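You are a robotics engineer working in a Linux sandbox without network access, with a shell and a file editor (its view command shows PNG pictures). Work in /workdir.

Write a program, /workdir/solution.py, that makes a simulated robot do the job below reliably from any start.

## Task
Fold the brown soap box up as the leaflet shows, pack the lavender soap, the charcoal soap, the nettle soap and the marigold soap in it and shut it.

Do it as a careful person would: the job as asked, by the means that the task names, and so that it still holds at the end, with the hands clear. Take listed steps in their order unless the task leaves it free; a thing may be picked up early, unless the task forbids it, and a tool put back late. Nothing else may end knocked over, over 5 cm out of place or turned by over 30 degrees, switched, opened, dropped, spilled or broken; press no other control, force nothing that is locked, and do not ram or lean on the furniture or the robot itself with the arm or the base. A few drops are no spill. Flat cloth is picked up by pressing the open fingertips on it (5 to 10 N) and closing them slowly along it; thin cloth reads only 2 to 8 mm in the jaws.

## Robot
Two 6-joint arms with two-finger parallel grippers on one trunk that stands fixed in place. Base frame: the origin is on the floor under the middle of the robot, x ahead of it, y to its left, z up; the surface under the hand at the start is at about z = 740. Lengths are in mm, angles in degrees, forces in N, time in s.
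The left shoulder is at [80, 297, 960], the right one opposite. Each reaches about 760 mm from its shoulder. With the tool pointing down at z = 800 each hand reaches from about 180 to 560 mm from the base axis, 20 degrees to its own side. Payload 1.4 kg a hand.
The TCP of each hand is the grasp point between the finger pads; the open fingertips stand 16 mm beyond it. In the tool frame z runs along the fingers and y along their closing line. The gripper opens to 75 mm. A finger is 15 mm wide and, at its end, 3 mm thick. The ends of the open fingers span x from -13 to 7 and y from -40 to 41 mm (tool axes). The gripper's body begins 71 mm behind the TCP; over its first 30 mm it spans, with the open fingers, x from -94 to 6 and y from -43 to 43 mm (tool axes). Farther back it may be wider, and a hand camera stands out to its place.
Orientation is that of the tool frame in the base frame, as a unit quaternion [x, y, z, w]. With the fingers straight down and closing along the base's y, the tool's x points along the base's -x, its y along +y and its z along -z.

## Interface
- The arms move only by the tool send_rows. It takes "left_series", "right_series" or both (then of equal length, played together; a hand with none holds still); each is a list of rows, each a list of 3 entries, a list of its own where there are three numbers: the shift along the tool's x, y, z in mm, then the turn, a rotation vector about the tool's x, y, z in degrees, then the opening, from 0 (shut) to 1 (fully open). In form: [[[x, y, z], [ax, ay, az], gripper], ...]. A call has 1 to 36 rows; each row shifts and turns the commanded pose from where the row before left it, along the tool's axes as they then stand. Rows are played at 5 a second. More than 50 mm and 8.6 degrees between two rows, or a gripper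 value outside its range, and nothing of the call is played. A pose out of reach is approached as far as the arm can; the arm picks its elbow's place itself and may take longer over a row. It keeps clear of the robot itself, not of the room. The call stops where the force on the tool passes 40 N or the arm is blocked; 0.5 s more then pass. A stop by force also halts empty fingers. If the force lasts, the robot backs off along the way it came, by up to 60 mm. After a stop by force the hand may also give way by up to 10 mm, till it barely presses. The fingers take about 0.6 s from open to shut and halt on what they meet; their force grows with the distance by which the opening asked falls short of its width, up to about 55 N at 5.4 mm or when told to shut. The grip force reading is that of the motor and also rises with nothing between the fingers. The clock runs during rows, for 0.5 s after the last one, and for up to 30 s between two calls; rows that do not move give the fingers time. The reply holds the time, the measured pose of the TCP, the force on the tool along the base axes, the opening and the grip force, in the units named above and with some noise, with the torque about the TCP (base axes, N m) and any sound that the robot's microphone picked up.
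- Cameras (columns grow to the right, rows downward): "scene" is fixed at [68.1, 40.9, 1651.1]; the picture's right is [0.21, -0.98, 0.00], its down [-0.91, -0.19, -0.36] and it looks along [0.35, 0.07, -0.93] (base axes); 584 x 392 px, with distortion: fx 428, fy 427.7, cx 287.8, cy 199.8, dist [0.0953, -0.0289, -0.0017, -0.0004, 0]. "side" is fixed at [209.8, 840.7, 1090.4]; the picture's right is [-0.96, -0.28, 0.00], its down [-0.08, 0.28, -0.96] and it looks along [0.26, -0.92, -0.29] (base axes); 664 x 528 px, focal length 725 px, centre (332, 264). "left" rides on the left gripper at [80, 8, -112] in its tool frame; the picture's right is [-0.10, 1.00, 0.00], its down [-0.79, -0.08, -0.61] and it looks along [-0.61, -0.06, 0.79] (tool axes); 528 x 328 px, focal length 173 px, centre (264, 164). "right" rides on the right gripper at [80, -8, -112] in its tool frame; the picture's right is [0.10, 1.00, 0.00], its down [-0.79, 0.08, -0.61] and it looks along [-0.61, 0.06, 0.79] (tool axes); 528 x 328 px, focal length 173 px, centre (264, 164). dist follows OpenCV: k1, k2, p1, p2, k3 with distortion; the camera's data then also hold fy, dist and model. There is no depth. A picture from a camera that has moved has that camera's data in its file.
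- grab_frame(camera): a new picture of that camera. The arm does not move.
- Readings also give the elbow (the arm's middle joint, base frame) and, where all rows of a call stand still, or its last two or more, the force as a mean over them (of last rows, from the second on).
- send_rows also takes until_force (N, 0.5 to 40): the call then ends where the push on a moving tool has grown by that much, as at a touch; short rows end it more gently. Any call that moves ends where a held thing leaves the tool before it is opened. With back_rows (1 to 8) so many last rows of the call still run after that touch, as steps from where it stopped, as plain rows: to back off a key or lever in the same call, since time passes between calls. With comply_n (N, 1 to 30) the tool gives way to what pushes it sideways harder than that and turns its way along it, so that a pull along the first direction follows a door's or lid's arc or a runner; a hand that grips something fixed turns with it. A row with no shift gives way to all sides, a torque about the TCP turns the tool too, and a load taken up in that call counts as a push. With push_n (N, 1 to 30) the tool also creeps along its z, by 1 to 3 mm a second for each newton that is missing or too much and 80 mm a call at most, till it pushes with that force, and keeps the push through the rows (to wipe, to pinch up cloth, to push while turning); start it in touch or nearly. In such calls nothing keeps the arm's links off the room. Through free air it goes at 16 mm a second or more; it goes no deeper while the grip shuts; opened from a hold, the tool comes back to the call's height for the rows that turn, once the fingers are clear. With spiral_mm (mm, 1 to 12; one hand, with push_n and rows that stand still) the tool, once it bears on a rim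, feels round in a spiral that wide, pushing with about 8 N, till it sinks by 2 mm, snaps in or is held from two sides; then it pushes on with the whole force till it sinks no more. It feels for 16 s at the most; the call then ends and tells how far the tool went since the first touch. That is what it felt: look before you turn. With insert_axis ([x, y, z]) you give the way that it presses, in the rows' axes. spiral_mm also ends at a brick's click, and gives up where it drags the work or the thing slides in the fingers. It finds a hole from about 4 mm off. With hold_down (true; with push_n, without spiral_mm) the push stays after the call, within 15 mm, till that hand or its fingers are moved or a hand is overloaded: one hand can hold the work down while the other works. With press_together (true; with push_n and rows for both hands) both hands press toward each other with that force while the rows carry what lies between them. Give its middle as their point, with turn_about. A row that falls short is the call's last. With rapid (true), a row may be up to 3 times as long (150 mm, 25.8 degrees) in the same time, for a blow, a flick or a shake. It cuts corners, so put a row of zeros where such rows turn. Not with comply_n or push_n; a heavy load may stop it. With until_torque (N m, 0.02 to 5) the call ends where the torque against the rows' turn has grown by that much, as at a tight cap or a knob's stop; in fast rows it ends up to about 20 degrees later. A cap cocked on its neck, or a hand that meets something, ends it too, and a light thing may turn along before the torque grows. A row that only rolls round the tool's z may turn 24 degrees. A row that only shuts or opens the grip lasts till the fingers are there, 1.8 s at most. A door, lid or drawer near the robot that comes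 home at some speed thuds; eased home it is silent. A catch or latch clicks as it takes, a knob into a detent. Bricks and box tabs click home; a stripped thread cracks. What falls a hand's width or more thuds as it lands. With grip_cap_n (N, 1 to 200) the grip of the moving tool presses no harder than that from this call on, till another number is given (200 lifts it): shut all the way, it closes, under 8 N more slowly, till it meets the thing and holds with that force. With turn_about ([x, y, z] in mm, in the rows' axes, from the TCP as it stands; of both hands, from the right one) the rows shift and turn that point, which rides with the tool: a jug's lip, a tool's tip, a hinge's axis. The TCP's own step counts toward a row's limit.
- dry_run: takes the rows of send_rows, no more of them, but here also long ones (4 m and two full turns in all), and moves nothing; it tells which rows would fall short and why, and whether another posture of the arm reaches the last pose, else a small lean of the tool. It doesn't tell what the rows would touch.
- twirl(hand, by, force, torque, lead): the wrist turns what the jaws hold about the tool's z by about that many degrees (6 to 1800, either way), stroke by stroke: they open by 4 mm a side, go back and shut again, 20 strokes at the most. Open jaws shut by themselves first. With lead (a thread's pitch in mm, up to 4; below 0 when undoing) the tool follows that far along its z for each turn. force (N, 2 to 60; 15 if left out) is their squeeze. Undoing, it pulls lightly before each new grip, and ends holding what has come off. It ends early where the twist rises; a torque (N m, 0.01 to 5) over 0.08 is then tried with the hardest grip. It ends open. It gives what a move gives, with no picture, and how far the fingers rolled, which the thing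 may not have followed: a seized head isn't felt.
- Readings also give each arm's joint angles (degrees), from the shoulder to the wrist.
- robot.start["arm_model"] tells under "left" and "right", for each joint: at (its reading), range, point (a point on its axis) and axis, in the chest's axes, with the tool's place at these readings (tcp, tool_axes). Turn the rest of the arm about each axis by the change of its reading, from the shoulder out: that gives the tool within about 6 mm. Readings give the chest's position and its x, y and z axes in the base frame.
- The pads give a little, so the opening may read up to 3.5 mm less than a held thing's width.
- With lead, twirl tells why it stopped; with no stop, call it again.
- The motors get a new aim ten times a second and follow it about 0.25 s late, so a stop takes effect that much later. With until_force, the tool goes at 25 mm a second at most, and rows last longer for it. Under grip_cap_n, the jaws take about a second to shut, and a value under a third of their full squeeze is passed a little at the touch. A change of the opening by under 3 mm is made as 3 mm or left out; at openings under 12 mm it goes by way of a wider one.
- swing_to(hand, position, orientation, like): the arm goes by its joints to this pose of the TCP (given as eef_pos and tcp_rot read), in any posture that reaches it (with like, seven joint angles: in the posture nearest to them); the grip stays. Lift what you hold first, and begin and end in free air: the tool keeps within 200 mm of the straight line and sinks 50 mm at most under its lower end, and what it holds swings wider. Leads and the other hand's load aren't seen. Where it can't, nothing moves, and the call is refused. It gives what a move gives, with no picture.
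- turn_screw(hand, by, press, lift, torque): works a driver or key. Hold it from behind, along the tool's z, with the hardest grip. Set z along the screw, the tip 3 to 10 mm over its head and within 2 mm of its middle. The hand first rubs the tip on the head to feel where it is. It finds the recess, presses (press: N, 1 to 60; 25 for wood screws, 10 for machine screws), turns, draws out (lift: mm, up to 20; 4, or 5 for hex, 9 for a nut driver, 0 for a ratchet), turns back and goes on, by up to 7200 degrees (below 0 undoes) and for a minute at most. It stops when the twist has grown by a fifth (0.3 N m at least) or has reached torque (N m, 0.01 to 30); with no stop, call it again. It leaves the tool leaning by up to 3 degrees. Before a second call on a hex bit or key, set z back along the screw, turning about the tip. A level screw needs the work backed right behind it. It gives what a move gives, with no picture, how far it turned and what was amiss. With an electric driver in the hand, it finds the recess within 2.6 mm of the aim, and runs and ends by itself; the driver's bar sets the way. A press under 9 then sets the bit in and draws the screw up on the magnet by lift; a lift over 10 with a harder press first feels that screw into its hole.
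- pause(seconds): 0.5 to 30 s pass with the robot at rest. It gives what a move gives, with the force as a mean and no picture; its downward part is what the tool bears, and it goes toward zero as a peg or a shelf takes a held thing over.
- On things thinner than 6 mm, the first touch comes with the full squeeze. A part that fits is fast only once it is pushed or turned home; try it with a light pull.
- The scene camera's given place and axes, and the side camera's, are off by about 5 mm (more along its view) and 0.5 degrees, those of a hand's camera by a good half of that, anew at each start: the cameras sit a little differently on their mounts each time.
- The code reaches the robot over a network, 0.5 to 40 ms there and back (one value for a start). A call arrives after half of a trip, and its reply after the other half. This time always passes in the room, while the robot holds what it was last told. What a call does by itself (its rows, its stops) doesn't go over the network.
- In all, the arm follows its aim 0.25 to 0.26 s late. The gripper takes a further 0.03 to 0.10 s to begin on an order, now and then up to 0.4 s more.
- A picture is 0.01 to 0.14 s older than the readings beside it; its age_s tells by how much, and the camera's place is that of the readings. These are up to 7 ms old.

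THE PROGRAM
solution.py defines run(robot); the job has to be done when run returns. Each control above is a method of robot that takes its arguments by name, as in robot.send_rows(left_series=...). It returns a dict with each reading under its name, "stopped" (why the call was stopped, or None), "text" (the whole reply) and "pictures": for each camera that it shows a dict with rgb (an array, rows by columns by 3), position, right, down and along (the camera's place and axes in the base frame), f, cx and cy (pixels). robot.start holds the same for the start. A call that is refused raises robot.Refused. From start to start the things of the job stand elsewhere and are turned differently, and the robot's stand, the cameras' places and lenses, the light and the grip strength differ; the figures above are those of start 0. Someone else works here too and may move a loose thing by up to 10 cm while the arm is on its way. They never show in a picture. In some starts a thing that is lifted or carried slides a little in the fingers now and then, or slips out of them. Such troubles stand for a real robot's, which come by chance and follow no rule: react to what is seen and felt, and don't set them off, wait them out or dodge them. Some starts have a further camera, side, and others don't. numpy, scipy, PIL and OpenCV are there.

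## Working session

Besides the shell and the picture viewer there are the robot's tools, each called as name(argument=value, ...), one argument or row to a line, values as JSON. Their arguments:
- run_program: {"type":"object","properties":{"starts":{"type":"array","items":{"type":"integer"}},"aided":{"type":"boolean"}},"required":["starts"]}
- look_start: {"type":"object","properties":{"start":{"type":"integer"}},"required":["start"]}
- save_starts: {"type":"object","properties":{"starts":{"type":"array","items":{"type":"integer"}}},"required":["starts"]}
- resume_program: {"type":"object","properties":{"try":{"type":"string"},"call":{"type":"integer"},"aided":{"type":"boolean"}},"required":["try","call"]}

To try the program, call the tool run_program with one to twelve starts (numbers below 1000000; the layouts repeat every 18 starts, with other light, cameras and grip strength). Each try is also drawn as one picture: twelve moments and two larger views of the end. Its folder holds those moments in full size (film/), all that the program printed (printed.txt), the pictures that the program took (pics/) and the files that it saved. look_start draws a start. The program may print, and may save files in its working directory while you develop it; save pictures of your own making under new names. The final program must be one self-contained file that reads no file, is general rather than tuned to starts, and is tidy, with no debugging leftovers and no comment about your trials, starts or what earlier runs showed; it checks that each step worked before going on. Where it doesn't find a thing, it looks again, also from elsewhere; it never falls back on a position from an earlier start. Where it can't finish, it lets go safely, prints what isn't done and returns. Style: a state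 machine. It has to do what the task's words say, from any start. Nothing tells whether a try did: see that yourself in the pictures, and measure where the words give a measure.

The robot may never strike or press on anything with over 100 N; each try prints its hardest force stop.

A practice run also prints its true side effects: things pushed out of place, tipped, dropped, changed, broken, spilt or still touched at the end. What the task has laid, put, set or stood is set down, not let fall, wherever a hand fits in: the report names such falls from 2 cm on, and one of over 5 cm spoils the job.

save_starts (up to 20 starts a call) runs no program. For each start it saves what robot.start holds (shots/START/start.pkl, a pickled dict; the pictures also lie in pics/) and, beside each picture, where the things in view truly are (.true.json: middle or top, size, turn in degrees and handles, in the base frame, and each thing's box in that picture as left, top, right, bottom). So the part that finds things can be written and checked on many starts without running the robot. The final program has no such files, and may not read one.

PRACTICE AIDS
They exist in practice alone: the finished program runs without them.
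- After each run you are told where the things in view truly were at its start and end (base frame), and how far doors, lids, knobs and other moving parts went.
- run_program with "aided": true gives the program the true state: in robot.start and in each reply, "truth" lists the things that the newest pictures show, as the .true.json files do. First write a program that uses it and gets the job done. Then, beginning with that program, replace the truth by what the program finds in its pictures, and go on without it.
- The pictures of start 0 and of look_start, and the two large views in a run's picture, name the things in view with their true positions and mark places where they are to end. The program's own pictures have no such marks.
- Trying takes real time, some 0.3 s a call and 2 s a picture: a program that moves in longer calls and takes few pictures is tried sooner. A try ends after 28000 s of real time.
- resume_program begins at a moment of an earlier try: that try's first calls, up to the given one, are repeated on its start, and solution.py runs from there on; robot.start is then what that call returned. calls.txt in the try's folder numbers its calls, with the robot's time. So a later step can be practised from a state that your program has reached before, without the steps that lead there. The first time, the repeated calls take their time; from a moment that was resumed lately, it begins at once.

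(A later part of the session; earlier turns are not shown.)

```bash
cd /workdir; ls; ls src old; wc -l src/*
```

```text
__pycache__
dev.py
e.py
lab.py
last.sh
mk.sh
mont.py
old
pics
runs
shots
solution.py
src
start0
tab.py
v
old:
e1.py
e10.py
e2.py
e3.py
e4.py
e5.py
e6.py
e7.py
e8.py
e9.py
fit0.py
kin.py
lib0.py
src_068
t1.py
t10.py
t2.py
t3.py
t4.py
t5.py
t6.py
t7.py
t8.py
t9.py
x1.py
x2.py
x3.py
x4.py
x4_056.py
x4_068.py

src:
a_geom.py
b_arm.py
c_view.py
d_box.py
e_rig.py
f_setup.py
g_fold.py
i_shut.py
y_dev.py
  117 src/a_geom.py
  159 src/b_arm.py
  110 src/c_view.py
  169 src/d_box.py
  149 src/e_rig.py
  156 src/f_setup.py
  269 src/g_fold.py
  166 src/i_shut.py
  104 src/y_dev.py
 1399 total
```

```bash
cd /workdir; cat src/a_geom.py src/b_arm.py src/c_view.py
```

```text
import cv2
import numpy as np
from scipy.ndimage import map_coordinates
from scipy.optimize import least_squares
from scipy.spatial.transform import Rotation

TABLE = 740.0
UP = np.array([0.0, 0.0, 1.0])


class Trouble(Exception):
    """A step did not work."""


# ---------------------------------------------------------------- geometry

def vec(*values):
    return np.array(values, float)


def sin(degrees):
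    return np.sin(np.radians(degrees))


def cos(degrees):
    return np.cos(np.radians(degrees))


def bearing(x, y):
    return np.degrees(np.arctan2(y, x))


def wrap(degrees, period=360.0):
    return (degrees + period / 2) % period - period / 2


def rot(degrees):
    """The matrix of a rotation vector."""
    return cv2.Rodrigues(np.radians(np.array(degrees, float)))[0]


def unrot(matrix):
    return Rotation.from_matrix(matrix).as_rotvec(degrees=True)


def yaw(degrees):
    return rot([0, 0, degrees])


def orient(heading, pitch=0.0, roll=0.0):
    """Tool pointing down, its slanted side (-x) toward the heading.

    The fingertips lead along the heading by pitch, and to its left by roll.
    """
    return yaw(heading) @ rot([0, -pitch, 0]) @ rot([roll, 0, 0]) @ np.diag([-1.0, 1.0, -1.0])


UPPER_ARM, FOREARM, WRIST = 264.0, vec(-60, 0, 245), 74.0
HAND = vec(44, 0, 166.3)
JOINT_LOW = vec(-148, -88, 20, -88, 2, -118)
JOINT_HIGH = vec(173, 118, 175, 88, 178, 118)
JOINT_STIFFNESS = vec(78, 78, 78, 11, 11, 11)  # N m per radian


def shoulder(side):
    """side is 1 for the left arm and -1 for the right one."""
    return vec(60, 300 * side, 960)


def chain(side, q):
    """The joints' places and axes, and the tool's rotation."""
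    R = yaw(-side * q[0])
    places, axes = [shoulder(side), shoulder(side) + R @ [20, 0, 0]], [-side * UP]
    for angle, link in zip(q[1:4], (UP * UPPER_ARM, FOREARM, UP * WRIST)):
        axes.append(R[:, 1])
        R = R @ rot([0, angle, 0])
        places.append(places[-1] + R @ link)
    axes.append(-side * R[:, 0])
    R = R @ rot([side * (90 - q[4]), 0, 0]) @ yaw(-side * q[5])
    return np.array(places + places[-1:]), np.array(axes + [-side * R[:, 2]]), R


def forward(side, q):
    """Joint angles to the pose of the TCP."""
    places, _, R = chain(side, q)
    return places[-1] + R @ HAND, R


def lead(side, q, point, force):
    """How far the soft joints' command must lead for a point of the tool to exert a force."""
    places, axes, R = chain(side, q)
    levers = (places[-1] + R @ (HAND + point) - places) / 1000
    return np.degrees((np.cross(levers, force) * axes).sum(1) / JOINT_STIFFNESS)


def inverse(side, p, R):
    """Joint angles for a pose of the TCP; the elbow is straight where it is too far."""
    w = p - R @ HAND - shoulder(side)
    swing = bearing(w[0], w[1])
    Q = yaw(-swing) @ R
    z = Q[:, 2]
    dip = bearing(z[0], -z[2])
    out, up = np.hypot(w[0], w[1]) - 20 - WRIST * cos(dip), w[2] + WRIST * sin(dip)
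    a, b = UPPER_ARM, np.linalg.norm(FOREARM)
    c = np.clip(np.hypot(out, up), 30, a + b - 1e-6)
    q2 = 90 - bearing(out, up) - np.degrees(np.arccos((a * a + c * c - b * b) / (2 * a * c)))
    q3 = 180 - np.degrees(np.arccos((a * a + b * b - c * c) / (2 * a * b))) + bearing(FOREARM[2], -FOREARM[0])
    x = vec(-sin(dip), 0, -cos(dip))
    spin = bearing(Q[:, 0] @ x, Q[:, 0] @ np.cross(z, x))
    lean = np.degrees(np.arcsin(np.clip(z[1], -1, 1)))
    return vec(-side * swing, q2, q3, dip + 90 - q2 - q3, 90 + side * lean, -side * spin)


def slack(q):
    """Degrees left to the nearest joint stop."""
    return min((q - JOINT_LOW).min(), (JOINT_HIGH - q).min())


# ---------------------------------------------------------------- arms

OPENING = 75.0
TIP = 16.0
ELBOW_BEND = 50.0  # with a straighter elbow the force readings are poor


class Aim:
    """A waypoint: where a point of the tool is to be, how the tool is turned, and what it exerts there."""

    def __init__(self, place, R, gap=None, point=(0, 0, TIP), force=(0, 0, 0)):
        self.place, self.R, self.gap = np.array(place, float), R, gap
        self.point, self.force = np.array(point, float), np.array(force, float)
        self.trim = np.zeros(6)

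    @property
    def tcp(self):
        return self.place - self.R @ self.point

    def toward(self, other, t):
        here = self.tcp + self.R @ other.point
        aim = Aim(here + (other.place - here) * t, self.R @ rot(unrot(self.R.T @ other.R) * t), other.gap,
                  other.point, self.force + (other.force - self.force) * t)
        return aim.trimmed(self.trim + (other.trim - self.trim) * t)

    def trimmed(self, trim):
        """The same waypoint with the joints' commands offset."""
        aim = Aim(self.place, self.R, self.gap, self.point, self.force)
        aim.trim = trim
        return aim

    def shifted(self, by, gap=None, force=(0, 0, 0)):
        return Aim(self.place + by, self.R, gap, self.point, force)


class Arm:
    """One arm. Poses are true ones: the errors of the readings are taken out."""

    def __init__(self, name, reply):
        self.name = name
        self.side = 1 if name == "left" else -1
        self.joint_error = np.zeros(6)
        self.base_error = np.zeros(3)
        self.read(reply)
        self.gap = OPENING
        self.give_in()
        picture = reply["pictures"][name]
        p, R = self.motor_pose
        self.eye = R.T @ (np.array(picture["position"]) - p), R.T @ camera_axes(picture)
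        self.eye_shift = np.zeros(3)
        self.eye_turn = np.zeros(3)

    def read(self, reply):
        self.motor_pose = (np.array(reply[self.name + "_eef_pos"], float),
                           Rotation.from_quat(reply[self.name + "_tcp_rot"]).as_matrix())
        self.width = reply[self.name + "_width"]
        self.force = np.array(reply[self.name + "_force"], float)

    def true(self, motor_pose):
        p, R = forward(self.side, inverse(self.side, *motor_pose) + self.joint_error)
        return p + self.base_error, R

    def joints(self, p, R):
        return inverse(self.side, p - self.base_error, R) - self.joint_error

    @property
    def pose(self):
        return self.true(self.motor_pose)

    def give_in(self):
        """After a stop the command is where the arm is."""
        self.sent = self.motor_pose
        self.aim = Aim(*self.pose, point=(0, 0, 0))

    def target(self, aim):
        """Joint angles for a waypoint; far from the shoulder the tool leans, as little as will do."""
        out = aim.place - shoulder(self.side)
        axis = np.cross(out, UP) / np.hypot(out[0], out[1])

        def leaning(lean):
            R = rot(axis * lean) @ aim.R
            q = self.joints(aim.place - R @ aim.point, R)
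            return q, q[3] < JOINT_HIGH[3] - 7 and q[2] > ELBOW_BEND

        low = next((lean for lean in range(0, 70, 4) if leaning(lean)[1]), 70) - 4
        if low < 0:
            return leaning(0)[0]
        for step in (2, 1, 0.5, 0.25, 0.125):
            low += step * (not leaning(low + step)[1])
        return leaning(low + 0.125)[0]

    def command(self, aim):
        q = self.target(aim)
        return q + lead(self.side, q, aim.point, aim.force) + aim.trim

    def point(self, on_tool):
        p, R = self.pose
        return p + R @ on_tool

    def corrected(self, limit):
        """The trim that takes up what the arm lags behind its aim, worth a push of limit N at the most."""
        aim = self.aim
        trim = aim.trim + self.target(aim) - inverse(self.side, *self.motor_pose)
        return trim * min(1.0, limit / (np.abs(trim / vec(0.4, 0.4, 0.3, 1.3, 1.0, 0.5)).max() + 1e-9))

    def miss(self):
        return np.linalg.norm(self.point(self.aim.point) - self.aim.place)

    def reaches(self, aim, spare=1.0):
        return slack(self.command(aim)) > spare

    def stride(self, joints, step, turn):
        """The number of rows that a run of joint angles needs."""
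        poses = [forward(self.side, q) for q in joints]
        load = max(max(np.linalg.norm(b[0] - a[0]) / step, np.linalg.norm(unrot(a[1].T @ b[1])) / turn)
                   for a, b in zip(poses, poses[1:]))
        return max(1, int(np.ceil(load * (len(poses) - 1))))

    def rows(self, way, step=40.0, turn=8.0):
        """Rows along straight lines through the waypoints."""
        rows, gap = [], self.gap
        for aim in way:
            gap = gap if aim.gap is None else aim.gap
            count = self.stride([self.command(self.aim.toward(aim, t)) for t in np.linspace(0, 1, 5)], step, turn)
            rows += [(self.command(self.aim.toward(aim, t)), gap) for t in np.arange(1, count + 1) / count]
            self.aim = aim
        return rows

    def swing_rows(self, way):
        """Rows through the waypoints that move the joints evenly, for free air."""
        rows, q, gap = [], inverse(self.side, *self.sent), self.gap
        for aim in way:
            gap = gap if aim.gap is None else aim.gap
            end = np.clip(self.command(aim), JOINT_LOW + 1, JOINT_HIGH - 1)
            count = self.stride(np.linspace(q, end, 7), 45, 8)
            rows += [(joints, gap) for joints in np.linspace(q, end, count + 1)[1:]]
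            q, self.aim = end, aim
        return rows

    def series(self, rows):
        """The rows as send_rows takes them; the arm notes them as sent."""
        series = []
        for q, self.gap in rows:
            p, R = forward(self.side, np.clip(q, JOINT_LOW + 0.5, JOINT_HIGH - 0.5))
            p0, R0 = self.sent
            shift, spin = R0.T @ (p - p0), unrot(R0.T @ R)
            shift *= min(1.0, 49.5 / (np.linalg.norm(shift) + 1e-9))
            spin *= min(1.0, 8.5 / (np.linalg.norm(spin) + 1e-9))
            series.append([shift.tolist(), spin.tolist(), float(np.clip(self.gap / OPENING, 0, 1))])
            self.sent = p0 + R0 @ shift, R0 @ rot(spin)
        return series

    def camera(self, picture):
        """True place and axes of the hand camera for one of its pictures."""
        R = camera_axes(picture) @ self.eye[1].T
        p, R = self.true((np.array(picture["position"]) - R @ self.eye[0], R))
        return p + R @ (self.eye[0] + self.eye_shift), R @ rot(self.eye_turn) @ self.eye[1]


# ---------------------------------------------------------------- pictures

def camera_axes(picture):
    axes = np.column_stack([picture[key] for key in ("right", "down", "along")])
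    return Rotation.from_matrix(axes).as_matrix()


class View:
    """A picture, its camera, and its colours relative to the bare table's."""

    def __init__(self, picture, place=None):
        self.picture = picture
        self.position, self.axes = place or (np.array(picture["position"], float), camera_axes(picture))
        rgb = cv2.GaussianBlur(np.asarray(picture["rgb"], np.float32), (0, 0), 0.6) + 4
        self.height, self.width = rgb.shape[:2]
        grey = rgb.mean(2)
        warm = np.log(rgb[..., 0] / rgb[..., 2])
        green = np.log(rgb[..., 1] / np.sqrt(rgb[..., 0] * rgb[..., 2]))
        bright = grey > np.percentile(grey, 50)
        counts, edges = np.histogram(warm[bright], np.arange(-0.5, 1.5, 0.02))
        counts = counts * (edges[:-1] < np.percentile(warm[bright], 45))
        table = bright & (abs(warm - edges[np.convolve(counts, np.ones(5), "same").argmax()] - 0.01) < 0.08)
        self.grey = grey / np.median(grey[table])
        self.warm = warm - np.median(warm[table])
        self.green = green - np.median(green[table])

    def local(self, points):
        return (np.asarray(points, float) - self.position) @ self.axes

    def pixels(self, local):
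        """Pixels of points given in the camera's axes."""
        c = self.picture
        depth = np.maximum(local[..., 2], 1.0)
        x, y = local[..., 0] / depth, local[..., 1] / depth
        if c.get("dist") is not None:
            k1, k2, p1, p2, k3 = c["dist"]
            r2 = np.minimum(x * x + y * y, 1.5)
            gain = 1 + k1 * r2 + k2 * r2 ** 2 + k3 * r2 ** 3
            x, y = (x * gain + 2 * p1 * x * y + p2 * (r2 + 2 * x * x),
                    y * gain + p1 * (r2 + 2 * y * y) + 2 * p2 * x * y)
        return np.stack([c["f"] * x + c["cx"], c.get("fy", c["f"]) * y + c["cy"]], -1)

    def project(self, points):
        return self.pixels(self.local(points))

    def shows(self, pixels, border=3):
        x, y = pixels[..., 0], pixels[..., 1]
        return (x > border) & (x < self.width - 1 - border) & (y > border) & (y < self.height - 1 - border)

    def plan(self, image, xs, ys, z):
        """An image laid out on the level z: rows go along x, columns along y."""
        points = np.stack(np.broadcast_arrays(xs[:, None], ys[None], z), -1)
        pixels = self.project(points).astype(np.float32)
        return cv2.remap(image.astype(np.float32), pixels[..., 0], pixels[..., 1], cv2.INTER_LINEAR)

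    def cardness(self):
        """1 on card, -1 on what is plainly something else, 0 where it is too dark to tell."""
        card = np.clip((self.warm - 0.28) / 0.1, -1, 1)
        card = np.minimum(card, np.clip((1.05 - self.warm) / 0.1, -1, 1))
        card = np.minimum(card, np.clip((0.22 - abs(self.green)) / 0.05, -1, 1))
        return card * (self.grey > 0.33)


def sample(image, pixels):
    return map_coordinates(image, [pixels[..., 1], pixels[..., 0]], order=1, mode="nearest")


def peak(strength, places):
    """Place and height of each row's strongest response, between the samples."""
    best = strength.argmax(1)
    near = np.clip(best[:, None] + np.arange(-2, 3), 0, len(places) - 1)
    weight = np.take_along_axis(strength, near, 1).clip(1e-6) ** 2
    return (weight * places[near]).sum(1) / weight.sum(1), strength.max(1)


def normals(view, points, along, outward):
    """Pixels of edge points, and the edges' outward normals in the picture."""
    pixels = view.project(points)
    run = view.project(points + along) - pixels
    normal = np.column_stack([-run[:, 1], run[:, 0]]) / (np.linalg.norm(run, axis=1)[:, None] + 1e-9)
    return pixels, normal * np.sign(((view.project(points + outward) - pixels) * normal).sum(1))[:, None]


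# Outlines of an open finger in the tool frame: two ends, and the way out of the finger.
FINGER_EDGES = [((-7.8, 37.5, 11.2), (-20.3, 37.5, -4.8), (0, -1, 0)),
                ((-20.3, 37.5, -4.8), (-33.6, 37.5, -26.8), (0, -1, 0)),
                ((8, 40.3, 11.2), (8, 43.5, -6.8), (0, 1, 0)),
                ((8, 43.5, -9.8), (8, 56.4, -40.8), (0, 1, 0))]


def find_eye_shift(arm, pictures):
    """How far the hand camera sits off its given place, from the open fingers' outline."""
    edges = np.array([np.array(edge) * [1, sign, 1] for edge in FINGER_EDGES for sign in (1, -1)])
    a, b, outward = np.repeat(edges, 9, 0).transpose(1, 0, 2)
    points = a + (b - a) * np.tile(np.linspace(0.1, 0.9, 9), len(edges))[:, None]
    view = View(pictures[0], arm.eye)
    grey = np.mean([View(picture).grey for picture in pictures], 0)
    shift = np.zeros(3)
    for reach in (14, 10, 6, 4, 3):
        pixels, normal = normals(view, points - shift, (b - a) / 50, outward)
        steps = np.arange(-reach - 1, reach + 1.1, 0.5)
        line = sample(grey, pixels[:, None] + normal[:, None] * steps[:, None])
        rise = line[:, 4:] - line[:, :-4]
        rough = peak(rise / (line[:, :-4] + 0.15), steps[2:-2])[0]
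        found = pixels + normal * peak(rise * (abs(steps[2:-2] - rough[:, None]) < 2.2), steps[2:-2])[0][:, None]
        shift = least_squares(lambda s: ((view.project(points - s) - found) * normal).sum(1), shift,
                              loss="cauchy", f_scale=max(0.4, reach / 6)).x
    return shift
```

```bash
cd /workdir; cat src/d_box.py src/e_rig.py
```

```text
# ---------------------------------------------------------------- the box
# Box frame: the origin is on the table under the middle of the base, u points to the lid, v to its left.

CARD = 2.6
SIDE_V, END_U, EAR_U, WALL = 91.4, 74.1, 70.8, 39.3
TOP_U, INNER_U, LID_U, FLAP_U, WING_V = -113.4, -120.3, 113.4, 251.0, 86.3

# The left half of the flat blank's outline, from the inner wall to the tuck flap.
HALF_BLANK = [(-157.5, 0), (-157.5, 32), (-160.5, 33), (-160.5, 67), (-157.5, 68), (-157.5, 85.9), (-121.4, 88.7),
              (-121.4, 118.7), (-101.5, 128.7), (-71, 128.7), (-71, 130.7), (71, 130.7), (71, 128.7),
              (97.5, 128.7), (117.3, 118.7), (117.3, 86.3), (119.2, 86.3), (126.2, 100.3), (139.3, 110.4),
              (154.4, 118), (233.5, 118), (245.3, 87.1), (251, 86.3), (251, 82.6), (282.8, 70.4), (282.8, 0)]


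def mirrored(half):
    return np.array(half + [(u, -v) for u, v in half[::-1] if v], float)


BLANK = mirrored(HALF_BLANK)


def rim(polygon, spacing=3.0):
    """Points along a clockwise outline, with its direction and outward normal there."""
    points, along = [], []
    for a, b in zip(polygon, np.roll(polygon, -1, 0)):
        length = np.linalg.norm(b - a)
        for t in np.arange(3, length - 2.99, spacing):
            points.append(a + (b - a) * t / length)
            along.append((b - a) / length)
    points, along = (np.pad(x, ((0, 0), (0, 1))) for x in (points, along))
    return points, along, np.cross(UP, along)


def panels():
    """Name: parent, flat outline, a point of the crease, and the axis that the panel folds about."""
    table = {
        "base": (None, [(-END_U, 0), (-END_U, 90), (END_U, 90), (END_U, 0)], 0, 0),
        "front": ("base", [(TOP_U, 0), (TOP_U, 88.7), (-END_U, 88.7), (-END_U, 0)], -END_U, 1),
        "top": ("front", [(INNER_U, 0), (INNER_U, 88.7), (TOP_U, 88.7), (TOP_U, 0)], TOP_U, 1),
        "inner": ("top", HALF_BLANK[:6] + [(INNER_U, 88.7), (INNER_U, 0)], INNER_U, 1),
        "back": ("base", [(END_U, 0), (END_U, 88.7), (LID_U, 88.7), (LID_U, 0)], END_U, -1),
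        "lid": ("back", [(LID_U, 0), (LID_U, WING_V), (FLAP_U, WING_V), (FLAP_U, 0)], LID_U, -1),
        "flap": ("lid", [(FLAP_U, 0)] + HALF_BLANK[-3:], FLAP_U, -1)}
    table = {name: (parent, mirrored(half), vec(u, 0, CARD / 2), vec(0, sign, 0))
             for name, (parent, half, u, sign) in table.items()}
    for side, hand in ((1, "left"), (-1, "right")):
        for name, parent, outline, u, v, axis in (
                ("side", "base", [(-71, SIDE_V), (-71, 130.7), (71, 130.7), (71, SIDE_V)], 0, SIDE_V, (side, 0, 0)),
                ("front ear", hand + " side", [(-121.4, 94)] + HALF_BLANK[7:10] + [(-71, 94)], -EAR_U, 0, (0, 1, 0)),
                ("back ear", hand + " side", [(71, 94)] + HALF_BLANK[12:15] + [(117.3, 94)], EAR_U, 0, (0, -1, 0)),
                ("wing", "lid", HALF_BLANK[16:22], 0, WING_V, (side, 0, 0))):
            outline = np.array(outline[::side], float) * [1, side]
            table[hand + " " + name] = parent, outline, vec(u, v * side, CARD / 2), vec(*axis)
    return table


PANELS = panels()


class Box:
    """Where the box lies and how far each panel is folded."""

    def __init__(self, x, y, heading):
        self.x, self.y, self.heading = x, y, heading
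        self.folds = dict.fromkeys(PANELS, 0.0)

    @property
    def pose(self):
        return vec(self.x, self.y, self.heading)

    def outline(self):
        """The corners of the flat blank in the base frame."""
        return self.at(np.pad(BLANK, ((0, 0), (0, 1))))

    def at(self, points):
        return np.asarray(points, float) @ yaw(self.heading).T + [self.x, self.y, TABLE]

    def local(self, points):
        return (np.asarray(points, float) - [self.x, self.y, TABLE]) @ yaw(self.heading)

    def frames(self, folds=None):
        """For each panel the turn and shift that take its flat points to the base frame."""
        folds = {**self.folds, **(folds or {})}
        frames = {None: (yaw(self.heading), vec(self.x, self.y, TABLE))}
        for name, (parent, _, point, axis) in PANELS.items():
            (R, t), turn = frames[parent], rot(axis * folds[name])
            frames[name] = R @ turn, R @ (point - turn @ point) + t
        return frames


def find_blank(views):
    """The flat blank's rough place, by laying its shape over the table seen from above."""
    cell = 4.0
    xs, ys = np.arange(-150, 1100, cell), np.arange(-750, 750, cell)
    card = np.clip(sum(view.plan(view.cardness(), xs, ys, TABLE + CARD) for view in views), -1, 1)
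    best = None
    for heading in np.arange(-180, 180, 2.0):
        corners = (BLANK @ yaw(heading)[:2, :2].T / cell + 80)[:, ::-1]
        shape = cv2.fillPoly(np.zeros((161, 161), np.uint8), [np.int32(corners * 16)], 1, shift=4)
        border = cv2.dilate(shape, np.ones((9, 9), np.uint8)) - shape
        pattern = shape / shape.sum() - 0.6 * border / border.sum()
        score = cv2.matchTemplate(card, pattern.astype(np.float32), cv2.TM_CCORR) / 1.6
        i, j = np.unravel_index(score.argmax(), score.shape)
        if best is None or score[i, j] > best[0]:
            best = score[i, j], Box(xs[i + 80], ys[j + 80], heading)
    return best


def place_camera(view, box, rough):
    """Moves the view's camera so that the flat blank's outline fits; tells whether it did."""
    points, along, outward = rim(BLANK)
    clear = ~((abs(points[:, 1]) < 98) & (abs(abs(points[:, 0]) - 119) < 4))
    turn = yaw(box.heading)
    points, along, outward = box.at(points[clear]), along[clear] @ turn.T, outward[clear] @ turn.T
    if rough:
        card = cv2.GaussianBlur(view.cardness().astype(np.float32), (0, 0), 2)
        probes = [view.local(points[::3] + outward[::3] * d) for d in (-12, 12)]

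        def fit(spin):
            inside, outside = (view.pixels(probe @ rot(spin)) for probe in probes)
            return ((sample(card, inside) - sample(card, outside)) * view.shows(inside) * view.shows(outside)).sum()

        grid = np.arange(-10, 10.1, 2)
        view.axes = view.axes @ rot(max(((a, b, c) for a in grid for b in grid for c in (-6, -3, 0, 3, 6)), key=fit))
    for reach in (16, 12, 8, 5, 3, 2, 2):
        edge = points + np.outer(((view.position - points) * outward).sum(1) < 0, UP * CARD)
        pixels, normal = normals(view, edge, along, outward)
        steps = np.arange(-reach - 3, reach + 3.1, 0.5)
        line = pixels[:, None] + normal[:, None] * steps[:, None]
        warm, grey = sample(view.warm, line), sample(view.grey, line)
        plausible = (warm[:, :-12] > 0.3) & (warm[:, :-12] < 1) & (warm[:, 12:] < 0.25) & (grey[:, 12:] > 0.45)
        offset, strength = peak((warm[:, 4:-8] - warm[:, 8:-4]) * plausible, steps[6:-6])
        good = (strength > 0.12) & view.shows(pixels) & (view.local(edge)[:, 2] > 20)
        if good.sum() < 80:
            return False
        found, local = (pixels + normal * offset[:, None])[good], view.local(edge[good])

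        def misses(x):
            return ((view.pixels((local - x[:3]) @ rot(x[3:] / 4)) - found) * normal[good]).sum(1)

        result = least_squares(lambda x: np.r_[misses(x), x * 0.03], np.zeros(6), loss="cauchy",
                               f_scale=max(0.5, reach / 4), max_nfev=8)
        view.position, view.axes = view.position + view.axes @ result.x[:3], view.axes @ rot(result.x[3:] / 4)
    return (abs(misses(result.x)) < 0.5).sum() > max(130, 0.75 * good.sum())


def calibrate(arms, box, sightings):
    """Fits both arms' errors and the blank's place to the sightings (arm, picture, camera on the box)."""
    eye_shifts = [arm.eye_shift for arm in arms]
    start = vec(box.x, box.y, box.heading)
    spread = np.r_[np.tile([0.5, 0.6, 0.7, 5, 4, 4, 20, 20, 20, 0.7, 0.7, 0.7, 0.35, 0.35, 0.35], 2), 10, 10, 2]

    def misses(x):
        box.x, box.y, box.heading = start + x[30:]
        out = [x / spread]
        for arm, eye_shift, own in zip(arms, eye_shifts, x[:30].reshape(2, 15)):
            arm.joint_error, arm.base_error = own[:6].copy(), own[6:9].copy()
            arm.eye_shift, arm.eye_turn = eye_shift + own[9:12], own[12:].copy()
            usual = vec(380, 100 * arm.side, 820), orient(0)
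            out.append((arm.true(usual)[0] - usual[0]) / 6)
        for arm, picture, (position, axes) in sightings:
            p, R = arm.camera(picture)
            out += [(p - box.at(position)) / 0.7, unrot(R @ (yaw(box.heading) @ axes).T) / 0.17]
        return np.concatenate(out)

    rest = misses(least_squares(misses, np.zeros(33), x_scale=spread, loss="soft_l1", max_nfev=25).x)
    return np.sqrt(np.mean(rest[39:] ** 2))



# ---------------------------------------------------------------- the robot

class Rig:
    """Both arms, the cameras and what is known about the table."""

    def __init__(self, robot):
        self.robot = robot
        self.left, self.right = self.arms = [Arm(name, robot.start) for name in ("left", "right")]
        self.reply = robot.start
        self.clicks = 0
        self.box = None
        self.unsure = {}  # the folds that have been worked on since the last look, with their ranges
        self.scene = None  # where the fixed camera truly is
        self.edge = None  # x of the table's near edge
        self.room = None  # the range of x that the flat blank may take up
        self.lane = None  # y of the line that the box is worked on
        self.soaps = {}

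    def other(self, arm):
        return self.right if arm is self.left else self.left

    def nearer(self, y):
        return self.left if y > 0 else self.right

    def take(self, reply):
        self.reply = reply
        self.clicks += sum(line.count("click") for line in reply["text"].split("\n") if line.startswith("heard"))
        for arm in self.arms:
            arm.read(reply)

    def play(self, plans, **options):
        """Plays rows for one arm or both; it is trouble if they do not all run."""
        count = max(len(rows) for rows in plans.values())
        plans = {arm: rows + rows[-1:] * (count - len(rows)) for arm, rows in plans.items()}
        for first in range(0, count, 36):
            series = {arm.name + "_series": arm.series(rows[first:first + 36]) for arm, rows in plans.items()}
            self.take(self.robot.send_rows(**series, **options))
            if self.reply["stopped"] or "out of reach" in self.reply["text"]:
                for arm in plans:
                    arm.give_in()
                raise Trouble(self.reply["stopped"] or "a pose is out of reach")

    def move(self, arm, *way, step=20.0, turn=8.0, **options):
        self.play({arm: arm.rows(way, step, turn)}, **options)

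    def together(self, way, step=20.0):
        """Moves both arms through the waypoints that way(arm) gives."""
        self.play({arm: arm.rows(way(arm), step) for arm in self.arms})

    def trace(self, ways, limit, step=15.0):
        """Goes through waypoints one call each, leaning on the soft joints by up to limit N."""
        for aims in zip(*ways.values()):
            self.play({arm: arm.rows([aim.trimmed(arm.corrected(limit))], step) for arm, aim in zip(ways, aims)})

    def settle(self, *arms, within=2.0):
        """Takes up what the arms fall short of their aims in free air."""
        for _ in range(3):
            ways = {arm: [arm.aim] for arm in arms if arm.miss() > within}
            if ways:
                self.trace(ways, 4.0)

    def grip(self, gap, *arms, **options):
        """Opens or shuts the fingers and waits for them."""
        for arm in arms:
            arm.gap = gap
        still = [[[0, 0, 0], [0, 0, 0], gap / OPENING]] * 2
        self.take(self.robot.send_rows(**{arm.name + "_series": still for arm in arms}, **options))

    def pinch(self, *arms, **options):
        """Shuts the fingers on card."""
        self.grip(0, *arms, **options)
        if not all(0.7 < arm.width < 14 for arm in arms):
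            raise Trouble("no card between the fingers")

    def swing(self, ways):
        self.play({arm: arm.swing_rows(way) for arm, way in ways.items()})

    def rest(self, seconds=0.5):
        self.take(self.robot.pause(seconds=seconds))

    def lift(self, *arms, height=130.0):
        """Eases off, then rises straight up."""
        self.play({arm: arm.rows([arm.aim.shifted(UP * 0), arm.aim.shifted(UP * 10),
                                  arm.aim.shifted(UP * max(20, TABLE + height - arm.aim.place[2]))], 25)
                   for arm in arms})

    def aside(self, arm):
        return Aim((290, 330 * arm.side, 915), orient(0, 10), OPENING)

    def park(self, *arms):
        self.swing({arm: [self.aside(arm)] for arm in arms or self.arms})

    def let_go(self):
        """From wherever the hands are: opens them, lifts them and brings their commands back in step."""
        for arm in self.arms:
            R = arm.motor_pose[1]
            gap = min(OPENING, arm.width + 18) / OPENING
            rises = [0, 0] + [15] * int(np.clip((TABLE + 150 - arm.pose[0][2]) / 15, 1, 10))
            rows = [[(R.T @ UP * rise).tolist(), [0, 0, 0], gap] for rise in rises]
            self.take(self.robot.send_rows(**{arm.name + "_series": rows}, grip_cap_n=200))
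            arm.gap = gap * OPENING
        for arm in sorted(self.arms, key=lambda arm: -arm.side * arm.pose[0][1]):
            aim = self.aside(arm)
            p, R = forward(arm.side, arm.command(aim))
            self.take(self.robot.swing_to(hand=arm.name, position=p.tolist(),
                                          orientation=Rotation.from_matrix(R).as_quat().tolist()))
            arm.give_in()
            if not self.reply["stopped"]:
                arm.sent, arm.aim = (p, R), aim

    def picture(self, name):
        return self.robot.grab_frame(camera=name)["pictures"][name]

    def look(self, arm):
        picture = self.picture(arm.name)
        return View(picture, arm.camera(picture))

    def overview(self):
        return View(self.picture("scene"), self.scene)

    def on_box(self, place, heading=0.0, pitch=0.0, roll=0.0, gap=None, point=(0, 0, TIP), force=(0, 0, 0)):
        """A waypoint given in the box frame."""
        box = self.box
        return Aim(box.at(place), orient(box.heading + heading, pitch, roll), gap, point, yaw(box.heading) @ force)

    def on_panel(self, name, folds, place, R, gap=None, force=(0, 0, 0)):
        """A waypoint given on a panel as it lies in the flat blank, with the box folded so."""
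        turn, shift = self.box.frames(folds)[name]
        return Aim(turn @ place + shift, turn @ R, gap, force=yaw(self.box.heading) @ force)

    def fingertip(self, arm):
        """Where the middle between the fingertips is in the box frame."""
        return self.box.local(arm.point(vec(0, 0, TIP)))

    def lookout(self, arm):
        box = self.box
        place = np.clip(box.x, 320, 430), np.clip(box.y, -90, 90) + 125 * arm.side, TABLE + 140
        return Aim(place, orient(-85 * arm.side, 28), OPENING)

    def inspect(self):
        """Looks at the box from both sides and learns its place and folds anew."""
        self.swing({arm: [self.lookout(arm)] for arm in self.arms})
        self.rest()
        views = [self.look(arm) for arm in self.arms]
        self.park()
        track(self.box, views + [self.overview()], self.unsure)
        self.unsure = {}
```

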